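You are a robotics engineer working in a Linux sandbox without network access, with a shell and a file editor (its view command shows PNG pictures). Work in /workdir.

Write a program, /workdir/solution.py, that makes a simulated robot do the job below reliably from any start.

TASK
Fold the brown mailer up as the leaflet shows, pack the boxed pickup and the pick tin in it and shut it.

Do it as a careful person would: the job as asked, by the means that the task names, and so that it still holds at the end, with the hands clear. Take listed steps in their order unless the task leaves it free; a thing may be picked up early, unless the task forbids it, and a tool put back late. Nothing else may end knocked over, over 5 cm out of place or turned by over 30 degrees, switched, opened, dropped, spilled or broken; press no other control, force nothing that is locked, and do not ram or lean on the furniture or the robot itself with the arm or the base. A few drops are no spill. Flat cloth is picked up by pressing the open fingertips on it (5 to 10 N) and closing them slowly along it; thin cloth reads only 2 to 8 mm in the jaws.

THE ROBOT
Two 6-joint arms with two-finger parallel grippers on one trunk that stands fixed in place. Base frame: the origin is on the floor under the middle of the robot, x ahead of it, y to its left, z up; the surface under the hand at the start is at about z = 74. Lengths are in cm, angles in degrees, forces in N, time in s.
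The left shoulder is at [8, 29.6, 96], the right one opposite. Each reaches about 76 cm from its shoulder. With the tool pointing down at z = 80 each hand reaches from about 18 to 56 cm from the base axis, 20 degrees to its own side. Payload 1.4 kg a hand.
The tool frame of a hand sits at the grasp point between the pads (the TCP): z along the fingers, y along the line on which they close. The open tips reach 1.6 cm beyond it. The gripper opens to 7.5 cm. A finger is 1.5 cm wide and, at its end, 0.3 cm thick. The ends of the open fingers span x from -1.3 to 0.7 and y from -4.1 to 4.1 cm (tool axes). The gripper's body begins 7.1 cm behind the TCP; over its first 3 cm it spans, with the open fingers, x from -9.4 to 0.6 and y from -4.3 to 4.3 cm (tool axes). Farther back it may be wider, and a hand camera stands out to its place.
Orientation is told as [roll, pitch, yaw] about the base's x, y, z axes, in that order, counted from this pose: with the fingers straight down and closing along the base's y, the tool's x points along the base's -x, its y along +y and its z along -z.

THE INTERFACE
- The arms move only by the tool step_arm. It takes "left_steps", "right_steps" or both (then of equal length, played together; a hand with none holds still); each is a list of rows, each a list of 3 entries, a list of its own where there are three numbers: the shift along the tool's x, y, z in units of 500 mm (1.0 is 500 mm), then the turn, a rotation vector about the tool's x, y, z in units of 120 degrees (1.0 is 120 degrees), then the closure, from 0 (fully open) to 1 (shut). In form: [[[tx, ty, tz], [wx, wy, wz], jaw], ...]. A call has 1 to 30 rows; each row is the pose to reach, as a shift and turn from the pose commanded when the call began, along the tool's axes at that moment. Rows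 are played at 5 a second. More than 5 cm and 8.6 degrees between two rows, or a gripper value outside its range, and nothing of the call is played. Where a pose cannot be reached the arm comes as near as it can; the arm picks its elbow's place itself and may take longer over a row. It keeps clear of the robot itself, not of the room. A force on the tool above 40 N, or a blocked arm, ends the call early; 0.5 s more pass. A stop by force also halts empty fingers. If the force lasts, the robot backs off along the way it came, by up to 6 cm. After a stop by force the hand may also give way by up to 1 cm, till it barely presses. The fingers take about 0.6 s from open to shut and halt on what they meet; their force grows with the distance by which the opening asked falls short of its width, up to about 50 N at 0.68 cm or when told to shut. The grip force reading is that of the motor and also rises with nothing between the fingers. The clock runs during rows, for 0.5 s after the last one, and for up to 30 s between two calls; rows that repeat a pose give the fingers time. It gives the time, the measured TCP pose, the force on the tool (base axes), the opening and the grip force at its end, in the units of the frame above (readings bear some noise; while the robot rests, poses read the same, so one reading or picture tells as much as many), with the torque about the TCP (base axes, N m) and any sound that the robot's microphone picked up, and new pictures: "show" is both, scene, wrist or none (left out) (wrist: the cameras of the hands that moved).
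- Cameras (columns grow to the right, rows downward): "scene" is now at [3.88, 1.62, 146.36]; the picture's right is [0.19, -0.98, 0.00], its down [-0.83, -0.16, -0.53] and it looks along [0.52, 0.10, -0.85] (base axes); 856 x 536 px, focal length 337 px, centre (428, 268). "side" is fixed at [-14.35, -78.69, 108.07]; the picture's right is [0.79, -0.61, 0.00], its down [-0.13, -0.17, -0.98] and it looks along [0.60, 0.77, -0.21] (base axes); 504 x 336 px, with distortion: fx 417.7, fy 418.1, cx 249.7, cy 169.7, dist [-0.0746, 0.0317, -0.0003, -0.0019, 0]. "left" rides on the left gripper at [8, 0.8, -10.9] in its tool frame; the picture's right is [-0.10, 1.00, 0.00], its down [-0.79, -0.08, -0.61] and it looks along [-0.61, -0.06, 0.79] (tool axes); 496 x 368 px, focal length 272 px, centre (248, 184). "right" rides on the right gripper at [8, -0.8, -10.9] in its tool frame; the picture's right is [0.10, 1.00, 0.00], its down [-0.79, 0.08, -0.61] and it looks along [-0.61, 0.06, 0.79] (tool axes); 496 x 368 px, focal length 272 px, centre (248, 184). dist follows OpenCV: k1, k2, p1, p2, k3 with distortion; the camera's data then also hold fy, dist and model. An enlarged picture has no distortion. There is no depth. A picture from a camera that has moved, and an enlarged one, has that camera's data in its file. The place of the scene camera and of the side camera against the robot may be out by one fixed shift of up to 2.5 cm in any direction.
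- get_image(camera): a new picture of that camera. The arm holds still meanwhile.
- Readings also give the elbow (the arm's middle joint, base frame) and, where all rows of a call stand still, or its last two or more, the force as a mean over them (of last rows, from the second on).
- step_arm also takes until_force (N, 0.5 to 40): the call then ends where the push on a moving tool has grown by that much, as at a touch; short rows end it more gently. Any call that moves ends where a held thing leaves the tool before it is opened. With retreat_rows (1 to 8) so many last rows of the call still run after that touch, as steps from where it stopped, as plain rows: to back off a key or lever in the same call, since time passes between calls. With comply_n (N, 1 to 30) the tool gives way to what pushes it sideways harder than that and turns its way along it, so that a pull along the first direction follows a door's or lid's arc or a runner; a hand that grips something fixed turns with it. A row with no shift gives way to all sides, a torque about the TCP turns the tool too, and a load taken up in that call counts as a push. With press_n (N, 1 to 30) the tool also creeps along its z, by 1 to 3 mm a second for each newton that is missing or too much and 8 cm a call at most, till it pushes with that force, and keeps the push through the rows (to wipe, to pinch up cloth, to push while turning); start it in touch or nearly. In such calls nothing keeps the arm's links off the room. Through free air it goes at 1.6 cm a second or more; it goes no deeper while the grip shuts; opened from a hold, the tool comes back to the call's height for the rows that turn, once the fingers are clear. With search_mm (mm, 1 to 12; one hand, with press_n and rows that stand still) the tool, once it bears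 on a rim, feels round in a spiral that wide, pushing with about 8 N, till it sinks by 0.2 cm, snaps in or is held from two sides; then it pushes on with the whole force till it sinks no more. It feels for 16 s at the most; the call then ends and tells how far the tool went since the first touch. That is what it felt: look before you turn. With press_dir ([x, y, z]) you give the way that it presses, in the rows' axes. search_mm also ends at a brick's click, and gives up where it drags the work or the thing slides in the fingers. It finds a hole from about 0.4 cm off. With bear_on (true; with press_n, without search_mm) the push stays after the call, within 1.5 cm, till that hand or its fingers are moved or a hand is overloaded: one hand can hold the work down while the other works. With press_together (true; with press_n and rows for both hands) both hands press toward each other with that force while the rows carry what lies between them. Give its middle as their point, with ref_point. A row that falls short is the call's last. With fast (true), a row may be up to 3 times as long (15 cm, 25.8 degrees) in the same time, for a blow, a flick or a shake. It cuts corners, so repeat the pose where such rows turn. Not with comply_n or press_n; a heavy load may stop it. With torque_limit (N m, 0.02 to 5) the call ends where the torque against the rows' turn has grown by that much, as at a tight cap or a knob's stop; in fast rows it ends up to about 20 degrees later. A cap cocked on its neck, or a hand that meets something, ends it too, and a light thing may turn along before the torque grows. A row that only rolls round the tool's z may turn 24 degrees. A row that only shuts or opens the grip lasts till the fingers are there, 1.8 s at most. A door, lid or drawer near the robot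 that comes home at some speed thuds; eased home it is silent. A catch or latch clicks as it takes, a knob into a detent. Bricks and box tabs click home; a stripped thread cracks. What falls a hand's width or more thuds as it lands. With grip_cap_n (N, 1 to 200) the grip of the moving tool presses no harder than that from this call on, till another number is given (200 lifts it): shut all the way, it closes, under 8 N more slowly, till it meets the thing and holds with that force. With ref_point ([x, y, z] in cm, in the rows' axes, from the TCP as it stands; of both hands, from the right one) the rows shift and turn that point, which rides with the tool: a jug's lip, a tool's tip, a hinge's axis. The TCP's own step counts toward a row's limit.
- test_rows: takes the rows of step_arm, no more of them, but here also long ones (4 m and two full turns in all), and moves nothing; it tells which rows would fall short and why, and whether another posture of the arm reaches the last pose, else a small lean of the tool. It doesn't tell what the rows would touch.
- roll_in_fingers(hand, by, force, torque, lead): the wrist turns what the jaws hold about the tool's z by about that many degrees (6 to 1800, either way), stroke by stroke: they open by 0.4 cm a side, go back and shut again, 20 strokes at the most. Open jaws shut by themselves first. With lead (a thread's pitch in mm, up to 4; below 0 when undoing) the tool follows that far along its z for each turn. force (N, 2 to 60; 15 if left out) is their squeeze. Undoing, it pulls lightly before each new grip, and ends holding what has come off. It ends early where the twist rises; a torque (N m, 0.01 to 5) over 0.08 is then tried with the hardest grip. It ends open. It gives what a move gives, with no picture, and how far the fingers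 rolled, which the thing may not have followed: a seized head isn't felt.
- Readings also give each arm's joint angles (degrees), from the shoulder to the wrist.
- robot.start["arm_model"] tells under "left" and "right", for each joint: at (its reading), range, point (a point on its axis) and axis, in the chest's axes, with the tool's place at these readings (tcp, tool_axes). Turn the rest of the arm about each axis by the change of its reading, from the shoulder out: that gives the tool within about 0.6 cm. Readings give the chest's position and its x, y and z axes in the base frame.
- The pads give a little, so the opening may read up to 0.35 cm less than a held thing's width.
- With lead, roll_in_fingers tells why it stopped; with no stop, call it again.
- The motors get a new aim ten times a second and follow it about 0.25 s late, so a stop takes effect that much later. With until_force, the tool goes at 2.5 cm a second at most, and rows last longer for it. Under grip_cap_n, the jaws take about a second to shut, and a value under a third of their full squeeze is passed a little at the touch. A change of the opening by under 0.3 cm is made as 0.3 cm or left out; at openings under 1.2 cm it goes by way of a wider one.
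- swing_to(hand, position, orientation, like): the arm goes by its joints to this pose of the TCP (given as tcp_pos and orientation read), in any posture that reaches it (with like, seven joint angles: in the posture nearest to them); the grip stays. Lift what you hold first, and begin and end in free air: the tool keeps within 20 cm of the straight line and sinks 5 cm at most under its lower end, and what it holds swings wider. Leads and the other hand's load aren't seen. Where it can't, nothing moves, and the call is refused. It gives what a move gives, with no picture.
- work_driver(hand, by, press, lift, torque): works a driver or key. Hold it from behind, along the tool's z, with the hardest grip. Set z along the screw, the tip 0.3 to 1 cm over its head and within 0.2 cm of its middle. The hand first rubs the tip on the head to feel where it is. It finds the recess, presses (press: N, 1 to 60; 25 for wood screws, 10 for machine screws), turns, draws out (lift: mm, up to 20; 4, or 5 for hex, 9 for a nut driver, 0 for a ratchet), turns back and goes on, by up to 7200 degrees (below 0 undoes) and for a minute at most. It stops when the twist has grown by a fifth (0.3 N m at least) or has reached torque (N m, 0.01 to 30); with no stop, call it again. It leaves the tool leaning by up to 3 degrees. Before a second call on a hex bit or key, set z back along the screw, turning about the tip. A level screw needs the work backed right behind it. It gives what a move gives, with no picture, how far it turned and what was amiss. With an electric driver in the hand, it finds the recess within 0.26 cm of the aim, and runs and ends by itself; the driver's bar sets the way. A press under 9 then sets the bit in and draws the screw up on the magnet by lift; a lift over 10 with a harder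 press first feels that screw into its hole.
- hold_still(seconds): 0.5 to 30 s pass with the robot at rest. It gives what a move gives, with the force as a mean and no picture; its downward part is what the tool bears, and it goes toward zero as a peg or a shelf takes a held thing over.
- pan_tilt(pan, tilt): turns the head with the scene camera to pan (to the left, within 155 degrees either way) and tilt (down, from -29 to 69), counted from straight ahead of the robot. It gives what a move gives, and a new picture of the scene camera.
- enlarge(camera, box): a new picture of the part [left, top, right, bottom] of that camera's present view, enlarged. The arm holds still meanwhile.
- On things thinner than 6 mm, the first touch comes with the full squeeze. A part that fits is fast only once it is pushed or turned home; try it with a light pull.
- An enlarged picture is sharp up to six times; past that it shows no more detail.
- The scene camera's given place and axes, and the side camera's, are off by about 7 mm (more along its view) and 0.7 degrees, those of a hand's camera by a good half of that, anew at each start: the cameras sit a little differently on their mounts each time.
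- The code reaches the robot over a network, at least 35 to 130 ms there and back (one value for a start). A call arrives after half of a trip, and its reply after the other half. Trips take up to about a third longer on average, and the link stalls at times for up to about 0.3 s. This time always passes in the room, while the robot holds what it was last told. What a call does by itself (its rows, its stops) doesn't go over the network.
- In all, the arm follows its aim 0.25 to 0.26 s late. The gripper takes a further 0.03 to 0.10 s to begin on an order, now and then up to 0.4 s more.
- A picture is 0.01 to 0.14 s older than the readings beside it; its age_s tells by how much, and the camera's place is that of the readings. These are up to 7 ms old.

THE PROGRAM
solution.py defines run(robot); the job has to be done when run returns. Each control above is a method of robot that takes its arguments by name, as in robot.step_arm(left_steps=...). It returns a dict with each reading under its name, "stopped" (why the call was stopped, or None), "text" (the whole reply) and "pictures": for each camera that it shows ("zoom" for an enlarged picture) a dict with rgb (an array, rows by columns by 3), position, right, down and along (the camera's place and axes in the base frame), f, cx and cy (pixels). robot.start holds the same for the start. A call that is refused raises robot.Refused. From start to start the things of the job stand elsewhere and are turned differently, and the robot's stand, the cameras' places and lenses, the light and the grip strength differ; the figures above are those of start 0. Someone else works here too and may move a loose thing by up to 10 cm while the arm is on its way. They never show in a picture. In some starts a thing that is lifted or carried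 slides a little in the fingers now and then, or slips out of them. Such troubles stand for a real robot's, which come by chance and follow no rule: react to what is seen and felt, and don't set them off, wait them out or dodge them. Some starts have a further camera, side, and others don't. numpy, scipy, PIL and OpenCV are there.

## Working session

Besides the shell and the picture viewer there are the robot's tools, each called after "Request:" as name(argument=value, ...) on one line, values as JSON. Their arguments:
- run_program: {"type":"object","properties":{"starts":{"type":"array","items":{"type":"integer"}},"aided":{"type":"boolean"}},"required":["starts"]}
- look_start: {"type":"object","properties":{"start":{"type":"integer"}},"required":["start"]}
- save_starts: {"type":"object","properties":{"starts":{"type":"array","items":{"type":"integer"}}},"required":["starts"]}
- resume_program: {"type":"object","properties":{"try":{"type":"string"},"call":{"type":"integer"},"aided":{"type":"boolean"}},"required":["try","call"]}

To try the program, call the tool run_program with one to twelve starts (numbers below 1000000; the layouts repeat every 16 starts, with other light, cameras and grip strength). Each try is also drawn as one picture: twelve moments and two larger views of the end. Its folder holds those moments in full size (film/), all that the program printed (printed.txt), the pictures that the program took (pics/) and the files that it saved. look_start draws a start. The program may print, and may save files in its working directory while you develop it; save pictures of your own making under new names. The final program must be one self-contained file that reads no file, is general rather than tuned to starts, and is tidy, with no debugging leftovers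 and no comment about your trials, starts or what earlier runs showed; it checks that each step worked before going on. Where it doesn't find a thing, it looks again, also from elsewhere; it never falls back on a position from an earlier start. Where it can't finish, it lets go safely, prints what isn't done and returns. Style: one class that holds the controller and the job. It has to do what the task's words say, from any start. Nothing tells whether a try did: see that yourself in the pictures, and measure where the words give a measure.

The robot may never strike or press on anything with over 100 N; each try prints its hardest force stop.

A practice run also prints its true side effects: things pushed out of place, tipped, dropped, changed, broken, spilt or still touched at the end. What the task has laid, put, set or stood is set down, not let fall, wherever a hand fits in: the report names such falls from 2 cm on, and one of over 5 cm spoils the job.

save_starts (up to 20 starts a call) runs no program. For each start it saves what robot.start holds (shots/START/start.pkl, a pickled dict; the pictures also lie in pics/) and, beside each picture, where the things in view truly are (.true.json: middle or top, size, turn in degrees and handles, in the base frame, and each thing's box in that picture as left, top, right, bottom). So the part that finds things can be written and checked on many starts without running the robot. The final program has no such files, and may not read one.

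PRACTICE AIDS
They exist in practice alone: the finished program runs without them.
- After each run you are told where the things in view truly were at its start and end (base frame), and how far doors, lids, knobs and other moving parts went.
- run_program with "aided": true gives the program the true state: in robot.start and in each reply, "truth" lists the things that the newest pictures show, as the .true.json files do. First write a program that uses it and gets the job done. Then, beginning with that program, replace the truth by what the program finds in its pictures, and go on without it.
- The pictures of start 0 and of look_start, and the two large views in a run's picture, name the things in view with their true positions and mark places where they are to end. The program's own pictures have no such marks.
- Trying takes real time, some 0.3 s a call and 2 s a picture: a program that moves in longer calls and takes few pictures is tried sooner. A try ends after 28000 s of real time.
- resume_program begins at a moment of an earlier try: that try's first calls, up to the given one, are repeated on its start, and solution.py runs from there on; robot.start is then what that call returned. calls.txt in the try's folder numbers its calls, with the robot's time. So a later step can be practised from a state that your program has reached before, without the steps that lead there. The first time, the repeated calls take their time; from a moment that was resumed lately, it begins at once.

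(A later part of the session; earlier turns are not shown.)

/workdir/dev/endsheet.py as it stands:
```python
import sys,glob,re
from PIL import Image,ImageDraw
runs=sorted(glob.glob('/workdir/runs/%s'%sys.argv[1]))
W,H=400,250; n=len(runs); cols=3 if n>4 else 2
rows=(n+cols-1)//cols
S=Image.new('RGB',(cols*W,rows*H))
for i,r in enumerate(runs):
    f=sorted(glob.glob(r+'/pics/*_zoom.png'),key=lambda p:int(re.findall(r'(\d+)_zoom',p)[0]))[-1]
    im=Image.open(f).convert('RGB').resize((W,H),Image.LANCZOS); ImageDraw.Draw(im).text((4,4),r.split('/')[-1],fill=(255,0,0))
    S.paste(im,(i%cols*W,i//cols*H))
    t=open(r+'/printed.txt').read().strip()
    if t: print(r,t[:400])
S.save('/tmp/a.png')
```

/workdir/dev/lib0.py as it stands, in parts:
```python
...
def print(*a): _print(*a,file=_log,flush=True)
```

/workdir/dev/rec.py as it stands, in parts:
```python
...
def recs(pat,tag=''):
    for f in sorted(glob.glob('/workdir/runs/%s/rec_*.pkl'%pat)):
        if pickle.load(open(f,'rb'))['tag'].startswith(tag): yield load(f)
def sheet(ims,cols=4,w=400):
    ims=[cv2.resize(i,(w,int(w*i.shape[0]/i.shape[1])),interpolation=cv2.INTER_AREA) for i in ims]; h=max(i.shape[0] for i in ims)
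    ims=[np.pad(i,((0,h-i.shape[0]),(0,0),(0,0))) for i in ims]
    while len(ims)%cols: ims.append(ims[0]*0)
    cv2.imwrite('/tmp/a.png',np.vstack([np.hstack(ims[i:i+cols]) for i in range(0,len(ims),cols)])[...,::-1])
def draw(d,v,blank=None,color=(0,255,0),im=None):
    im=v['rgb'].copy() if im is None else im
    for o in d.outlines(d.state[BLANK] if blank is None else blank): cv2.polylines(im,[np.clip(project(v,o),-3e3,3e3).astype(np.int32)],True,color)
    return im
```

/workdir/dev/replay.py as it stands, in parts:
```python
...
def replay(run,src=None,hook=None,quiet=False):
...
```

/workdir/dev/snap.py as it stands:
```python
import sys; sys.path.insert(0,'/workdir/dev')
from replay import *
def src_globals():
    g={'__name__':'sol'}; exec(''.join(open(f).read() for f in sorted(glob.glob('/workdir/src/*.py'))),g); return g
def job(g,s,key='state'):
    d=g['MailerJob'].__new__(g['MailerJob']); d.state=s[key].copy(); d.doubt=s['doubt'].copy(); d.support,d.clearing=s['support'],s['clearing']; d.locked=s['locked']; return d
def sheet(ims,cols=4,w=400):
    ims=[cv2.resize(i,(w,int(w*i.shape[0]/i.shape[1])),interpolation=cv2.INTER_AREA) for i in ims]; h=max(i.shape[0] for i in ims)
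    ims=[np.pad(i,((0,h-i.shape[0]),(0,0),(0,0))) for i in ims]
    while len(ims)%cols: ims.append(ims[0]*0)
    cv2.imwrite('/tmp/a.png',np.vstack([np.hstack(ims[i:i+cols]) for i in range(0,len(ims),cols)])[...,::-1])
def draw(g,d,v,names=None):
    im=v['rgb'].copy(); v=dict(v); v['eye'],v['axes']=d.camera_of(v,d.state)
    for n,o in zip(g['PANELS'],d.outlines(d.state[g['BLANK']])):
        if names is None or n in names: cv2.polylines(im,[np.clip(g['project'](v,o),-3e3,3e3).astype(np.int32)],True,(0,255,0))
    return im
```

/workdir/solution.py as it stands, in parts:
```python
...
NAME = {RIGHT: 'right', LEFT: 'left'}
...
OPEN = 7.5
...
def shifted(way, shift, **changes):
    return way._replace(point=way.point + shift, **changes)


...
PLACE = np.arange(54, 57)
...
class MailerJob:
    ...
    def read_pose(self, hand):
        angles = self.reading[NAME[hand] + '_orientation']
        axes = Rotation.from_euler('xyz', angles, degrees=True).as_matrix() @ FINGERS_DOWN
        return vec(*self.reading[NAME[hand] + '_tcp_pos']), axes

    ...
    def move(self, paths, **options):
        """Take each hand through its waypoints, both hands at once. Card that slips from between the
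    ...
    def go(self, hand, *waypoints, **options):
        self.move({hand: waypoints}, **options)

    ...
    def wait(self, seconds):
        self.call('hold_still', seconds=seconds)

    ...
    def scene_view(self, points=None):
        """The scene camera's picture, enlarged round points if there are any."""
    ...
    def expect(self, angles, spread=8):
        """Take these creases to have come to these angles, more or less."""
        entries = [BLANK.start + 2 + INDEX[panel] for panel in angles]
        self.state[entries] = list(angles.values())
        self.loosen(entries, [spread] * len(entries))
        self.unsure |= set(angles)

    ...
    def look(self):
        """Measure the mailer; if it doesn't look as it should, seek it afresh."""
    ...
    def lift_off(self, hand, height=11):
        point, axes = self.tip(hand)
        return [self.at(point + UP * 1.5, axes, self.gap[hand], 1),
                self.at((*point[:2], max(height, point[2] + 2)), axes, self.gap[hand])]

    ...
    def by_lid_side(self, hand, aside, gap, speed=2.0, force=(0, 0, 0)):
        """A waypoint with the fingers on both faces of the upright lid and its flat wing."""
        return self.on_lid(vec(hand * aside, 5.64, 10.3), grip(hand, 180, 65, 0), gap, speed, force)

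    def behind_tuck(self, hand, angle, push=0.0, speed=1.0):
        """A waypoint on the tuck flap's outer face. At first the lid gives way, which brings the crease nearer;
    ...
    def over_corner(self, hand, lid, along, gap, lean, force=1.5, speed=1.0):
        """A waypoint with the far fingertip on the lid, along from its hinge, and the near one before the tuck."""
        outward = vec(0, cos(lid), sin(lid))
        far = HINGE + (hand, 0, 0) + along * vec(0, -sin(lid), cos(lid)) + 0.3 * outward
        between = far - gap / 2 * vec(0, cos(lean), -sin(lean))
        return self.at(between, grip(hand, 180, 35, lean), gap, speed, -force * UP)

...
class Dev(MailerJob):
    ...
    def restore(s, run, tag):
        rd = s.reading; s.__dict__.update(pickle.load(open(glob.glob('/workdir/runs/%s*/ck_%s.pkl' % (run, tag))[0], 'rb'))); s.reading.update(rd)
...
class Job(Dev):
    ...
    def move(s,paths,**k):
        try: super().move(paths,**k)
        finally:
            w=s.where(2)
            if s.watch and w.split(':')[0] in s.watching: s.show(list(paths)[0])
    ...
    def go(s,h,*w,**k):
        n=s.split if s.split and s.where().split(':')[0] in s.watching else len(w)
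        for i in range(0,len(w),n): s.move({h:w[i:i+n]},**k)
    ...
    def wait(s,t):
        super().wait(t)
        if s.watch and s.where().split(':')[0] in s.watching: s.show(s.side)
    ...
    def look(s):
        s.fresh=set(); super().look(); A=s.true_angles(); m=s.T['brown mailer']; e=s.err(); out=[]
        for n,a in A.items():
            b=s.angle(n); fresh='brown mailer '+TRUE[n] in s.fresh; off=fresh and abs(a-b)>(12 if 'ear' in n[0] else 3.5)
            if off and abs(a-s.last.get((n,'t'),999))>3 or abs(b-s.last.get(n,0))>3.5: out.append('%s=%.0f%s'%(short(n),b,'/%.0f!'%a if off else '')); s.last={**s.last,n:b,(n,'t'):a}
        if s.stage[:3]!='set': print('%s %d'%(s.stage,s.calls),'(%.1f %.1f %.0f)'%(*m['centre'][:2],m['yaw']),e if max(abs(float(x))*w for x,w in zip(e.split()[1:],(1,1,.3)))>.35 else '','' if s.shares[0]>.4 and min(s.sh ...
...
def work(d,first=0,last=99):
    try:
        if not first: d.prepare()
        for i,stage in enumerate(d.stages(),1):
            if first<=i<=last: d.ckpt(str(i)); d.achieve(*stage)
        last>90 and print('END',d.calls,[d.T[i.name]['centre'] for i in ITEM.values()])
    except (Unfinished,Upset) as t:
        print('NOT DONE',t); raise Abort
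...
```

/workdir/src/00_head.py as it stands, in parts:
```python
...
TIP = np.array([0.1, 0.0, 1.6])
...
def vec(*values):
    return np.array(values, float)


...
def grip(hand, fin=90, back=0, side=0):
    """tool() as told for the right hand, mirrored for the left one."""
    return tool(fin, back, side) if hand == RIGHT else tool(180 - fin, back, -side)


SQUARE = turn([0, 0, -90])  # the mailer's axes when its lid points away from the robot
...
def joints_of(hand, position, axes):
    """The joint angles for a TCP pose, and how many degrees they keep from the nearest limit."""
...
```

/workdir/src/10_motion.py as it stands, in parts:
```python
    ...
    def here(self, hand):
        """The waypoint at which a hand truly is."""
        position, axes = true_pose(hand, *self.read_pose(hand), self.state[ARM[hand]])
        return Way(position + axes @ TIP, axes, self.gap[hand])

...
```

Request:
resume_program(try="122_start47", call=558, aided=true)

```text
start 47: the program ran to its end; ended at 1129 s after 97 calls; force stops 0; side effects: none; picture: runs/130_start47/film.png
truly, at the start (base frame, cm): brown mailer middle [36.2, -11.0, 74.1], turned 11.0 degrees; boxed pickup middle [54.3, 31.9, 75.3], turned -128.0 degrees; brown mailer inside top [36.2, -10.6, 74.3], turned 11.0 degrees; pick tin middle [38.4, -35.0, 74.8], turned 35.0 degrees; brown mailer left front ear middle [26.6, -21.9, 74.1], turned to -0.0 degrees (shut 90.0, open 0.0); brown mailer front wall middle [37.9, -19.9, 74.1], turned to 0.0 degrees (shut 90.0, open 0.0); brown mailer left outer wall middle [23.7, -13.4, 74.1], turned to -0.0 degrees (shut 90.0, open 0.0); brown mailer left wall top middle [20.0, -14.1, 74.1], turned to -0.0 degrees (shut 90.0,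 open 0.0); brown mailer right front ear middle [49.2, -17.6, 74.1], turned to -0.0 degrees (shut 90.0, open 0.0); brown mailer left inner wall middle [16.3, -14.8, 74.1], turned to -0.0 degrees (shut 90.0, open 0.0); brown mailer left back ear middle [23.3, -4.3, 74.1], turned to 0.0 degrees (shut 90.0, open 0.0); brown mailer back wall middle [34.5, -2.0, 74.1], turned to -0.0 degrees (shut 90.0, open 0.0); brown mailer right outer wall middle [48.8, -8.6, 74.1], turned to -0.0 degrees (shut 90.0, open 0.0); brown mailer right wall top middle [52.5, -7.8, 74.1], turned to 0.0 degrees (shut 90.0, open 0.0); brown mailer right back ear middle [45.9, 0.0, 74.1], turned to 0.0 degrees (shut 90.0, open 0.0); brown mailer right inner wall middle [56.2, -7.2, 74.1], turned to 0.0 degrees (shut 90.0, open 0.0)
truly, at the end (base frame, cm): brown mailer middle [38.5, -0.8, 74.1], turned -91.0 degrees; brown mailer inside top [38.9, -0.8, 74.3], turned -91.0 degrees; pick tin middle [38.3, -4.0, 75.1], turned 42.0 degrees; brown mailer left wall top middle [38.6, 8.2, 81.1], turned to 89.8 degrees (shut 90.0, open 0.0); brown mailer right wall top middle [38.4, -9.8, 81.1], turned to 90.2 degrees (shut 90.0, open 0.0); brown mailer left outer wall middle [38.6, 8.6, 77.6], turned to 89.6 degrees (shut 90.0, open 0.0); brown mailer left front ear middle [35.4, 8.3, 77.5], turned to 89.5 degrees (shut 90.0, open 0.0); brown mailer left lid wing middle [38.7, 7.0, 78.3], turned to 99.0 degrees (shut 90.0, open 0.0); brown mailer right outer wall middle [38.4, -10.1, 77.6], turned to 89.6 degrees (shut 90.0, open 0.0); brown mailer left inner wall middle [38.6, 7.8, 77.7], turned to 89.6 degrees (shut 90.0, open 0.0); brown mailer right front ear middle [35.2, -9.8, 77.5], turned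 to 89.5 degrees (shut 90.0, open 0.0); brown mailer right lid wing middle [38.5, -8.5, 78.3], turned to 102.2 degrees (shut 90.0, open 0.0); brown mailer right inner wall middle [38.4, -9.4, 77.7], turned to 89.2 degrees (shut 90.0, open 0.0); brown mailer left back ear middle [41.7, 8.2, 77.4], turned to 89.5 degrees (shut 90.0, open 0.0); brown mailer right back ear middle [41.4, -9.8, 77.4], turned to 89.5 degrees (shut 90.0, open 0.0); brown mailer lid middle [38.5, -0.8, 80.8], turned to 91.3 degrees (shut 90.0, open 0.0)
truly, parts that move: brown mailer left front ear turns from 90 (shut) to 0 (open) degrees: -0 at the start, -67.4 to 155.5 on the way, 89.5 at the end; brown mailer front wall turns from 90 (shut) to 0 (open) degrees: 0 at the start, 0 to 157.8 on the way, 89.3 at the end; brown mailer left outer wall turns from 90 (shut) to 0 (open) degrees: -0 at the start, -0.1 to 90.3 on the way, 89.6 at the end; brown mailer left wall top turns from 90 (shut) to 0 (open) degrees: -0 at the start, -0.4 to 99.4 on the way, 89.8 at the end; brown mailer right front ear turns from 90 (shut) to 0 (open) degrees: -0 at the start, -67.4 to 160.7 on the way, 89.5 at the end; brown mailer left inner wall turns from 90 (shut) to 0 (open) degrees: -0 at the start, -0 to 109.3 on the way, 89.6 at the end; brown mailer left back ear turns from 90 (shut) to 0 (open) degrees: 0 at the start, -54.7 to 157.5 on the way, 89.5 at the end; brown mailer back wall turns from 90 (shut) to 0 (open) degrees: -0 at the start, -0.2 to 155.1 on the way, 91.1 at the end
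```

```bash
cd /workdir && for R in $(ls -d runs/* | sort -t/ -k2 -n | tail -3); do echo $R; cat $R/log.txt $R/printed.txt | sed 's/^  //' | tr '\n' '|' | cut -c1-1200; echo; done
```

```text
runs/128_start45
/workdir/runs/122_start45/ck_14.txt|-1 r4.5 n-1.9 F2|13 r4.4 n-0.3 F8|15 r4.3 n-0.2 F8|24 r4.3 n-0.2 F8|46 r4.2 n-0.3 F7|75 r4.3 n-0.5 F5|94 r5.0 n-0.6 F4|108 r5.1 n-0.5 F3|119 r4.9 n-0.5 F4|130 r4.9 n-0.4 F4|130 r5.0 n-0.4 F2|78 r5.7 n-4.8 F2|78 r5.4 n-5.0 F1|fold_tuckR 40 (38.3 -0.9 -88)    front=88 back=90 lid=4 tuck=75 Rfe=93 Rbe=92 Ro=90 Rt=86/90! Ri=94/90! Lfe=95 Lbe=90 Lo=89 Lt=86/90! Li=94/90!|fold_wingR 56 (38.3 -0.8 -88)    Rw=104/98!|fold_wingL 72 (37.9 -0.8 -88)    Lw=106|shut_lidR 86 (38.1 -0.9 -88)    lid=90 tuck=114|END 92 [[38.0, -4.4, 75.1], [37.9, 2.5, 75.6]]|

runs/129_start46
/workdir/runs/122_start46/ck_14.txt|-1 r4.6 n-1.7 F5|12 r4.6 n-0.2 F7|13 r4.7 n-0.1 F7|26 r4.6 n-0.2 F9|45 r4.5 n-0.3 F10|73 r4.5 n-0.7 F6|93 r5.0 n-0.6 F4|106 r5.0 n-0.6 F4|119 r5.0 n-0.6 F3|131 r5.0 n-0.6 F2|131 r5.0 n-0.6 F3|78 r5.8 n-5.0 F2|78 r5.3 n-5.3 F2|fold_tuckR 40 (38.9 -0.4 -88)    front=88 back=90 tuck=76 Rfe=91 Rbe=94 Ro=90 Rt=86/90! Ri=94/90! Lfe=96 Lbe=91 Lo=89 Lt=86/90! Li=94/89!|fold_wingR 57 (38.8 -0.4 -88)  fit [0.8 0.4 0. ]  Rw=101|fold_wingL 74 (38.3 -0.4 -88)  fit [0.8 0.4 0. ]  Lw=101|shut_lidR 90 (38.2 -0.6 -88)    lid=89 tuck=85|END 96 [[38.1, -4.1, 75.1], [38.3, 2.9, 75.6]]|

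runs/130_start47
/workdir/runs/122_start47/ck_14.txt|0 r5.3 n-2.1 F2|10 r5.3 n-0.2 F8|14 r5.1 n-0.3 F8|29 r5.0 n-0.4 F8|49 r4.9 n-0.6 F9|70 r4.8 n-0.7 F5|86 r4.7 n-0.6 F5|100 r4.4 n-0.6 F4|113 r4.1 n-0.5 F4|126 r4.4 n-0.5 F3|126 r4.4 n-0.5 F3|75 r5.4 n-5.1 F2|75 r5.1 n-5.3 F1|fold_tuckR 40 (39.4 -0.7 -90)    front=88 back=90 tuck=73 Rfe=95 Rbe=91 Ro=90 Rt=86/90! Ri=94/89! Lfe=93 Lbe=94 Lo=90 Lt=86 Li=95/90!|fold_wingR 58 (38.9 -0.6 -90)    Rw=106/102!|fold_wingL 75 (38.8 -0.7 -90)    Lw=105/99!|shut_lidR 91 (38.5 -0.8 -91)    lid=91 tuck=87|END 97 [[38.3, -4.0, 75.1], [38.7, 2.9, 75.6]]|
```

```bash
cd /workdir
cat > dev/r.py <<'E'
def run(robot):
    d=Job(robot); d.side=1; late=robot.start['clock']>1000
    d.restore('122_start45','17' if late else '14'); d.command={h:d.read_pose(h) for h in NAME}
    if late:
        d.state[PLACE]=38.7,0,-90.3; d.gap={h:OPEN for h in NAME}; d.scene_view(); d.bias=0
        d.go(1,d.over_corner(1,90,6.2,OPEN,0,10)); d.wait(10); d.go(1,d.over_corner(1,80,6.2,OPEN,0,0)); d.go(1,*d.lift_off(1,20))
        d.expect({'lid':90,'tuck':90}); d.look(); work(d,17,99)
    else:
        d.gap={h:0 for h in NAME}; d.scene_view(); d.wait(8); hand=1
        back = [d.behind_tuck(hand, angle) for angle in (110, 90, 70, 55)]
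        d.move({hand: back + [shifted(back[-1], (0, -10 * hand, 3), speed=3)], -hand: [d.by_lid_side(-hand, 7.1, 0)]})
        d.go(-hand, *[d.by_lid_side(-hand, 7.1, 3)] * 3, d.by_lid_side(-hand, 18, 3)); d.expect({'tuck': 76}); d.look(); work(d,14,99)
E
dev/mk r
```

```text
(no output)
```

Request:
resume_program(try="123_start45", call=579, aided=true)

```text
start 45: the program crashed; ended at 1040 s after 2 calls; force stops 1, the hardest at 47 N; side effects: spares box lid is still touched; spares box flap is still touched; picture: runs/131_start45/film.png
truly, at the start (base frame, cm): brown mailer middle [35.2, -3.3, 74.1], turned -79.0 degrees; boxed pickup middle [46.8, 24.4, 75.3], turned -12.0 degrees; brown mailer inside top [35.6, -3.2, 74.3], turned -79.0 degrees; pick tin middle [36.5, -35.6, 74.8], turned 139.0 degrees; brown mailer left outer wall middle [32.9, 9.3, 74.1], turned to -0.0 degrees (shut 90.0, open 0.0); brown mailer right wall top middle [38.3, -19.6, 74.1], turned to 0.0 degrees (shut 90.0, open 0.0); brown mailer left wall top middle [32.2, 13.0, 74.1], turned to 0.0 degrees (shut 90.0, open 0.0); brown mailer right outer wall middle [37.6, -15.9, 74.1], turned to -0.0 degrees (shut 90.0, open 0.0); brown mailer right inner wall middle [38.9, -23.3, 74.1], turned to 0.0 degrees (shut 90.0, open 0.0); brown mailer right front ear middle [28.5, -16.3, 74.1], turned to -0.0 degrees (shut 90.0, open 0.0); brown mailer left inner wall middle [31.5, 16.6, 74.1], turned to 0.0 degrees (shut 90.0, open 0.0); brown mailer left front ear middle [24.3, 6.4, 74.1], turned to -0.0 degrees (shut 90.0, open 0.0); brown mailer left back ear middle [41.9, 9.6, 74.1], turned to 0.0 degrees (shut 90.0, open 0.0); brown mailer right back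 ear middle [46.1, -13.0, 74.1], turned to 0.0 degrees (shut 90.0, open 0.0); brown mailer front wall middle [26.3, -5.0, 74.1], turned to 0.0 degrees (shut 90.0, open 0.0); brown mailer back wall middle [44.2, -1.6, 74.1], turned to -0.0 degrees (shut 90.0, open 0.0)
truly, at the end (base frame, cm): brown mailer middle [39.0, 0.2, 74.1], turned -89.0 degrees; boxed pickup middle [38.7, 3.5, 75.6], turned 0.0 degrees; pick tin middle [38.7, -3.5, 75.1], turned 147.0 degrees; brown mailer lid middle [42.0, 0.2, 85.9], turned to 28.6 degrees (shut 90.0, open 0.0); brown mailer tuck flap middle [36.2, 0.1, 90.3], turned to 66.9 degrees (shut 90.0, open 0.0); brown mailer right lid wing middle [39.9, -7.7, 84.6], turned to 97.5 degrees (shut 90.0, open 0.0); brown mailer right wall top middle [39.2, -8.8, 81.1], turned to 89.5 degrees (shut 90.0, open 0.0); brown mailer left lid wing middle [39.7, 7.8, 84.6], turned to 102.8 degrees (shut 90.0, open 0.0); brown mailer front wall middle [33.3, 0.1, 77.6], turned to 89.5 degrees (shut 90.0, open 0.0); brown mailer back wall middle [44.6, 0.3, 77.6], turned to 90.4 degrees (shut 90.0, open 0.0); brown mailer right inner wall middle [39.2, -8.5, 77.7], turned to 89.9 degrees (shut 90.0, open 0.0); brown mailer right outer wall middle [39.2, -9.2, 77.6], turned to 89.6 degrees (shut 90.0, open 0.0); brown mailer right front ear middle [36.0, -8.9, 77.5], turned to 89.5 degrees (shut 90.0, open 0.0); brown mailer left wall top middle [38.9, 9.2, 81.1], turned to 89.8 degrees (shut 90.0, open 0.0); brown mailer left inner wall middle [38.9, 8.8, 77.7], turned to 89.6 degrees (shut 90.0, open 0.0); brown mailer left outer wall middle [38.9, 9.5, 77.6], turned to 89.6 degrees (shut 90.0, open 0.0)
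truly, parts that move: brown mailer left outer wall turns from 90 (shut) to 0 (open) degrees: -0 at the start, -0 to 89.6 on the way, 89.6 at the end; brown mailer right wall top turns from 90 (shut) to 0 (open) degrees: 0 at the start, 0 to 89.5 on the way, 89.5 at the end; brown mailer left wall top turns from 90 (shut) to 0 (open) degrees: 0 at the start, 0 to 89.8 on the way, 89.8 at the end; brown mailer right outer wall turns from 90 (shut) to 0 (open) degrees: -0 at the start, -0 to 89.6 on the way, 89.6 at the end; brown mailer right inner wall turns from 90 (shut) to 0 (open) degrees: 0 at the start, 0 to 89.9 on the way, 89.9 at the end; brown mailer right front ear turns from 90 (shut) to 0 (open) degrees: -0 at the start, -0 to 89.5 on the way, 89.5 at the end; brown mailer left inner wall turns from 90 (shut) to 0 (open) degrees: 0 at the start, 0 to 89.6 on the way, 89.6 at the end; brown mailer left front ear turns from 90 (shut) to 0 (open) degrees: -0 at the start, -0 to -0 on the way, -0 at the end
Traceback (most recent call last):
  File "solution.py", line 1943, in run
    try: _run(robot)
         ~~~~^^^^^^^
  File "solution.py", line 1933, in run
    d.go(1,d.over_corner(1,90,6.2,OPEN,0,10)); d.wait(10); d.go(1,d.over_corner(1,80,6.2,OPEN,0,0)); d.go(1,*d.lift_off(1,20))
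    ~~~~^^^^^^^^^^^^^^^^^^^^^^^^^^^^^^^^^^^^^
  File "solution.py", line 1838, in go
    for i in range(0,len(w),n): s.move({h:w[i:i+n]},**k)
                                ~~~~~~^^^^^^^^^^^^^^^^^^
  File "solution.py", line 1831, in move
    try: super().move(paths,**k)
         ~~~~~~~~~~~~^^^^^^^^^^^
  File "solution.py", line 501, in move
    raise Upset(stop or 'a pose is out of reach')
<run_path>.Upset: stopped in row 7 (right hand): the force on the tool passed its limit at 47 N (the readings are from after the stop); the commanded pose is now the measured one
```

Request:
resume_program(try="126_start45", call=519, aided=true)

```text
start 45: the program ran to its end; ended at 1120 s after 102 calls; force stops 0; side effects: none; picture: runs/132_start45/film.png
truly, at the start (base frame, cm): brown mailer middle [35.2, -3.3, 74.1], turned -79.0 degrees; boxed pickup middle [46.8, 24.4, 75.3], turned -12.0 degrees; brown mailer inside top [35.6, -3.2, 74.3], turned -79.0 degrees; pick tin middle [36.5, -35.6, 74.8], turned 139.0 degrees; brown mailer left outer wall middle [32.9, 9.3, 74.1], turned to -0.0 degrees (shut 90.0, open 0.0); brown mailer right wall top middle [38.3, -19.6, 74.1], turned to 0.0 degrees (shut 90.0, open 0.0); brown mailer left wall top middle [32.2, 13.0, 74.1], turned to 0.0 degrees (shut 90.0, open 0.0); brown mailer right outer wall middle [37.6, -15.9, 74.1], turned to -0.0 degrees (shut 90.0, open 0.0); brown mailer right inner wall middle [38.9, -23.3, 74.1], turned to 0.0 degrees (shut 90.0, open 0.0); brown mailer right front ear middle [28.5, -16.3, 74.1], turned to -0.0 degrees (shut 90.0, open 0.0); brown mailer left inner wall middle [31.5, 16.6, 74.1], turned to 0.0 degrees (shut 90.0, open 0.0); brown mailer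 left front ear middle [24.3, 6.4, 74.1], turned to -0.0 degrees (shut 90.0, open 0.0); brown mailer left back ear middle [41.9, 9.6, 74.1], turned to 0.0 degrees (shut 90.0, open 0.0); brown mailer right back ear middle [46.1, -13.0, 74.1], turned to 0.0 degrees (shut 90.0, open 0.0); brown mailer front wall middle [26.3, -5.0, 74.1], turned to 0.0 degrees (shut 90.0, open 0.0); brown mailer back wall middle [44.2, -1.6, 74.1], turned to -0.0 degrees (shut 90.0, open 0.0)
truly, at the end (base frame, cm): brown mailer middle [38.3, -0.8, 74.1], turned -90.0 degrees; boxed pickup middle [38.1, 2.5, 75.6], turned 1.0 degrees; brown mailer left wall top middle [38.2, 8.2, 81.1], turned to 89.8 degrees (shut 90.0, open 0.0); brown mailer right wall top middle [38.3, -9.8, 81.1], turned to 89.6 degrees (shut 90.0, open 0.0); brown mailer left outer wall middle [38.2, 8.6, 77.6], turned to 89.6 degrees (shut 90.0, open 0.0); brown mailer left front ear middle [35.0, 8.2, 77.5], turned to 89.5 degrees (shut 90.0, open 0.0); brown mailer right outer wall middle [38.3, -10.2, 77.6], turned to 89.6 degrees (shut 90.0, open 0.0); brown mailer left lid wing middle [38.4, 7.1, 78.3], turned to 96.4 degrees (shut 90.0, open 0.0); brown mailer right front ear middle [35.1, -9.8, 77.5], turned to 89.5 degrees (shut 90.0, open 0.0); brown mailer left inner wall middle [38.2, 7.8, 77.7], turned to 89.6 degrees (shut 90.0, open 0.0); brown mailer right lid wing middle [38.4, -8.6, 78.3], turned to 98.2 degrees (shut 90.0, open 0.0); brown mailer right inner wall middle [38.3, -9.4, 77.7], turned to 89.8 degrees (shut 90.0, open 0.0); brown mailer lid middle [38.3, -0.8, 80.8], turned to 91.3 degrees (shut 90.0, open 0.0); brown mailer front wall middle [32.6, -0.8, 77.6], turned to 89.3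 degrees (shut 90.0, open 0.0); brown mailer tuck flap middle [32.9, -0.8, 77.5], turned to 88.3 degrees (shut 90.0, open 0.0); brown mailer back wall middle [43.8, -0.8, 77.6], turned to 91.1 degrees (shut 90.0, open 0.0)
truly, parts that move: brown mailer left outer wall turns from 90 (shut) to 0 (open) degrees: -0 at the start, -0 to 89.6 on the way, 89.6 at the end; brown mailer right wall top turns from 90 (shut) to 0 (open) degrees: 0 at the start, 0 to 89.7 on the way, 89.6 at the end; brown mailer left wall top turns from 90 (shut) to 0 (open) degrees: 0 at the start, 0 to 90 on the way, 89.8 at the end; brown mailer right outer wall turns from 90 (shut) to 0 (open) degrees: -0 at the start, -0 to 89.6 on the way, 89.6 at the end; brown mailer right inner wall turns from 90 (shut) to 0 (open) degrees: 0 at the start, 0 to 89.8 on the way, 89.8 at the end; brown mailer right front ear turns from 90 (shut) to 0 (open) degrees: -0 at the start, -0 to 89.5 on the way, 89.5 at the end; brown mailer left inner wall turns from 90 (shut) to 0 (open) degrees: 0 at the start, 0 to 89.6 on the way, 89.6 at the end; brown mailer left front ear turns from 90 (shut) to 0 (open) degrees: -0 at the start, -0 to 89.5 on the way, 89.5 at the end
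```

```bash
cd /workdir && for R in $(ls -d runs/* | sort -t/ -k2 -n | tail -2); do echo $R; cat $R/log.txt $R/printed.txt | cut -c1-200; echo; done
```

```text
runs/131_start45
  STOP 2 run:1933 stopped in row 7 (right hand): the force on the tool passed its limit 
Traceback (most recent call last):
  File "solution.py", line 1943, in run
    try: _run(robot)
         ~~~~^^^^^^^
  File "solution.py", line 1933, in run
    d.go(1,d.over_corner(1,90,6.2,OPEN,0,10)); d.wait(10); d.go(1,d.over_corner(1,80,6.2,OPEN,0,0)); d.go(1,*d.lift_off(1,20))
    ~~~~^^^^^^^^^^^^^^^^^^^^^^^^^^^^^^^^^^^^^
  File "solution.py", line 1838, in go
    for i in range(0,len(w),n): s.move({h:w[i:i+n]},**k)
                                ~~~~~~^^^^^^^^^^^^^^^^^^
  File "solution.py", line 1831, in move
    try: super().move(paths,**k)
         ~~~~~~~~~~~~^^^^^^^^^^^
  File "solution.py", line 501, in move
    raise Upset(stop or 'a pose is out of reach')
<run_path>.Upset: stopped in row 7 (right hand): the force on the tool passed its limit at 47 N (the readings are from after the stop); the commanded pose is now the measured one

runs/132_start45
  SHORT 5 park:958 right hand o(row 7: joint 4 at its end (1 is at the shoulder); short by 2.7 cm and 8.0 degrees)
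 11 (36.2 -0.9 -91) err 0.7 0.2 0.1   front=88 back=90 tuck=30 Rfe=93 Rbe=92 Ro=90 Rt=86/90! Ri=94/90! Lfe=95 Lo=89 Lt=86/90! Li=94/90!
  glance 13 err 0.7 0.2 0.1
slide_box 27 (37.9 -0.2 -91) err 0.7 0.2 0.4   Lbe=90
  glance 29 err 0.7 0.1 0.5
fold_tuckR 50 (38.3 -0.7 -89) err 0.7 0.2 -0.2   lid=4 tuck=71
  glance 52 err 0.7 0.2 -0.1
fold_wingR 66 (38.2 -0.7 -89) err 0.7 0.2 0.3   Rw=104/98!
  glance 68 err 0.7 0.2 0.2
fold_wingL 82 (38.2 -0.7 -90) err 0.8 0.1 0.4   Lw=116/96!
  glance 84 err 0.8 0.1 0.3
shut_lidR 96 (38.3 -0.8 -90) err 0.5 0.2 0.2   lid=91 tuck=108
END 102 [[38.3, -4.5, 75.1], [38.1, 2.5, 75.6]]
```

```bash
cd /workdir && cat > dev/r.py <<'E'
def run(robot):
    d=Job(robot); d.side=1
    d.restore('122_start45','17'); d.command={h:d.read_pose(h) for h in NAME}
    d.state[PLACE]=38.7,0,-90.3; d.gap={h:OPEN for h in NAME}; d.scene_view(); d.bias=0
    d.go(1,d.here(1)); d.go(1,*d.lift_off(1,20))
    d.expect({'lid':90,'tuck':90}); d.look(); work(d,17,99)
E
dev/mk r; python3 - <<'E'
exec(open('/workdir/dev/rec.py').read())
for x in (30,33,36,40):
    print(x,[(joints_of(1,vec(x,y-22,100)-(SQUARE@grip(1,168,10,0))@TIP,SQUARE@grip(1,168,10,0))[1]).round() for y in (-12,-6,0,6,12)])
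E
```

```text
30 [np.float64(4.0), np.float64(6.0), np.float64(9.0), np.float64(10.0), np.float64(11.0)]
33 [np.float64(4.0), np.float64(6.0), np.float64(8.0), np.float64(9.0), np.float64(9.0)]
36 [np.float64(4.0), np.float64(6.0), np.float64(7.0), np.float64(8.0), np.float64(7.0)]
40 [np.float64(2.0), np.float64(4.0), np.float64(5.0), np.float64(5.0), np.float64(2.0)]
```

Request:
resume_program(try="123_start45", call=579, aided=true)

```text
start 45: the program ran to its end; ended at 1195 s after 104 calls; force stops 0; side effects: none; picture: runs/133_start45/film.png
truly, at the start (base frame, cm): brown mailer middle [35.2, -3.3, 74.1], turned -79.0 degrees; boxed pickup middle [46.8, 24.4, 75.3], turned -12.0 degrees; brown mailer inside top [35.6, -3.2, 74.3], turned -79.0 degrees; pick tin middle [36.5, -35.6, 74.8], turned 139.0 degrees; brown mailer left outer wall middle [32.9, 9.3, 74.1], turned to -0.0 degrees (shut 90.0, open 0.0); brown mailer right wall top middle [38.3, -19.6, 74.1], turned to 0.0 degrees (shut 90.0, open 0.0); brown mailer left wall top middle [32.2, 13.0, 74.1], turned to 0.0 degrees (shut 90.0, open 0.0); brown mailer right outer wall middle [37.6, -15.9, 74.1], turned to -0.0 degrees (shut 90.0, open 0.0); brown mailer right inner wall middle [38.9, -23.3, 74.1], turned to 0.0 degrees (shut 90.0, open 0.0); brown mailer right front ear middle [28.5, -16.3, 74.1], turned to -0.0 degrees (shut 90.0, open 0.0); brown mailer left inner wall middle [31.5, 16.6, 74.1], turned to 0.0 degrees (shut 90.0, open 0.0); brown mailer left front ear middle [24.3, 6.4, 74.1], turned to -0.0 degrees (shut 90.0, open 0.0); brown mailer left back ear middle [41.9, 9.6, 74.1], turned to 0.0 degrees (shut 90.0, open 0.0); brown mailer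 right back ear middle [46.1, -13.0, 74.1], turned to 0.0 degrees (shut 90.0, open 0.0); brown mailer front wall middle [26.3, -5.0, 74.1], turned to 0.0 degrees (shut 90.0, open 0.0); brown mailer back wall middle [44.2, -1.6, 74.1], turned to -0.0 degrees (shut 90.0, open 0.0)
truly, at the end (base frame, cm): brown mailer middle [61.1, 5.2, 74.1], turned -122.0 degrees; boxed pickup middle [62.0, 8.3, 75.6], turned -32.0 degrees; brown mailer inside top [61.4, 5.0, 74.3], turned -122.0 degrees; pick tin middle [56.1, 2.3, 75.1], turned 114.0 degrees; brown mailer tuck flap middle [55.8, 8.5, 88.5], turned to 12.2 degrees (shut 90.0, open 0.0); brown mailer front wall middle [56.3, 8.2, 77.6], turned to 90.4 degrees (shut 90.0, open 0.0); brown mailer right wall top middle [56.2, -2.5, 81.1], turned to 89.0 degrees (shut 90.0, open 0.0); brown mailer left front ear middle [63.2, 14.5, 77.4], turned to 89.5 degrees (shut 90.0, open 0.0); brown mailer right lid wing middle [56.6, -1.4, 82.1], turned to 96.9 degrees (shut 90.0, open 0.0); brown mailer right outer wall middle [56.1, -2.7, 77.6], turned to 89.6 degrees (shut 90.0, open 0.0); brown mailer right inner wall middle [56.4, -2.1, 77.7], turned to 90.4 degrees (shut 90.0, open 0.0); brown mailer left lid wing middle [65.0, 11.8, 82.1], turned to 102.2 degrees (shut 90.0, open 0.0); brown mailer left wall top middle [65.9, 12.8, 81.1], turned to 89.3 degrees (shut 90.0, open 0.0); brown mailer left inner wall middle [65.7, 12.5, 77.7], turned to 90.1 degrees (shut 90.0, open 0.0); brown mailer left outer wall middle [66.1, 13.1, 77.6], turned to 89.6 degrees (shut 90.0, open 0.0); brown mailer lid middle [62.1, 4.5, 84.2], turned to 55.5 degrees (shut 90.0, open 0.0)
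truly, parts that move: brown mailer left outer wall turns from 90 (shut) to 0 (open) degrees: -0 at the start, -0 to 89.6 on the way, 89.6 at the end; brown mailer right wall top turns from 90 (shut) to 0 (open) degrees: 0 at the start, 0 to 89.5 on the way, 89 at the end; brown mailer left wall top turns from 90 (shut) to 0 (open) degrees: 0 at the start, 0 to 89.8 on the way, 89.3 at the end; brown mailer right outer wall turns from 90 (shut) to 0 (open) degrees: -0 at the start, -0 to 89.6 on the way, 89.6 at the end; brown mailer right inner wall turns from 90 (shut) to 0 (open) degrees: 0 at the start, 0 to 90.4 on the way, 90.4 at the end; brown mailer right front ear turns from 90 (shut) to 0 (open) degrees: -0 at the start, -0 to 89.5 on the way, 89.5 at the end; brown mailer left inner wall turns from 90 (shut) to 0 (open) degrees: 0 at the start, 0 to 90.1 on the way, 90.1 at the end; brown mailer left front ear turns from 90 (shut) to 0 (open) degrees: -0 at the start, -0 to 89.5 on the way, 89.5 at the end
```

```bash
cd /workdir && for R in $(ls -d runs/* | sort -t/ -k2 -n | tail -1); do echo $R; cat $R/log.txt $R/printed.txt | cut -c1-200; echo; done; python3 - <<'E'
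exec(open('/workdir/dev/rec.py').read())
ims=[]
for d,r in recs('129_start46','look'): ims+=[draw(d,v) for v in r['views'][1:]]
sheet(ims[:4],4,400)
E
```

```text
runs/133_start45
  SHORT 4 park:958 right hand o(row 7: joint 4 at its end (1 is at the shoulder); short by 4.4 cm and 5.0 degrees)
 9 (34.9 -1.1 -97) err 0.8 0.2 -0.0   front=88 back=90 lid=14 tuck=33/37! Rfe=93 Rw=104/97! Ro=90 Rt=86 Ri=94/90! Lfe=95 Lw=105 Lo=89 Lt=86/90! Li=94/90!
  glance 11 err 0.8 0.2 -0.1
shut_lidR 22 (35.1 -0.3 -98) err 0.8 0.2 0.2   lid=24
  glance 24 err -0.1 -2.1 3.2
shut_lidR 37 (39.5 2.0 -98) err 0.7 0.1 -0.3   lid=56 tuck=-3
  glance 39 err -1.6 0.5 0.5
slide_box 54 (45.9 -0.5 -102) err 0.7 0.2 0.4   lid=60/55! tuck=-3/12!
  MOVED 56 glance:1894 err -2.0 -3.9 9.4
  upset the mailer has moved w 3.5 7.5
slide_box 66 (48.7 3.7 -111) err 0.7 0.3 0.4  
  MOVED 68 glance:1894 err -4.0 6.0 -2.6
  upset the mailer has moved w 7.49 3.54
slide_box 78 (53.9 -2.5 -109) err 0.7 0.4 0.3  
  MOVED 80 glance:1894 err -2.9 -3.4 8.3
  upset the mailer has moved w 3.5 7.47
slide_box 90 (57.6 1.4 -117) err 0.7 0.4 -0.2 fit [0.5 0.  0.4] 
  MOVED 92 glance:1894 err -2.6 -3.3 5.8
  upset the mailer has moved w 3.54 7.47
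slide_box 104 (61.1 5.2 -122) err 0.6 0.3 -0.2 fit [0.5 0.  0.4] 
NOT DONE could not slide the mailer into reach
```

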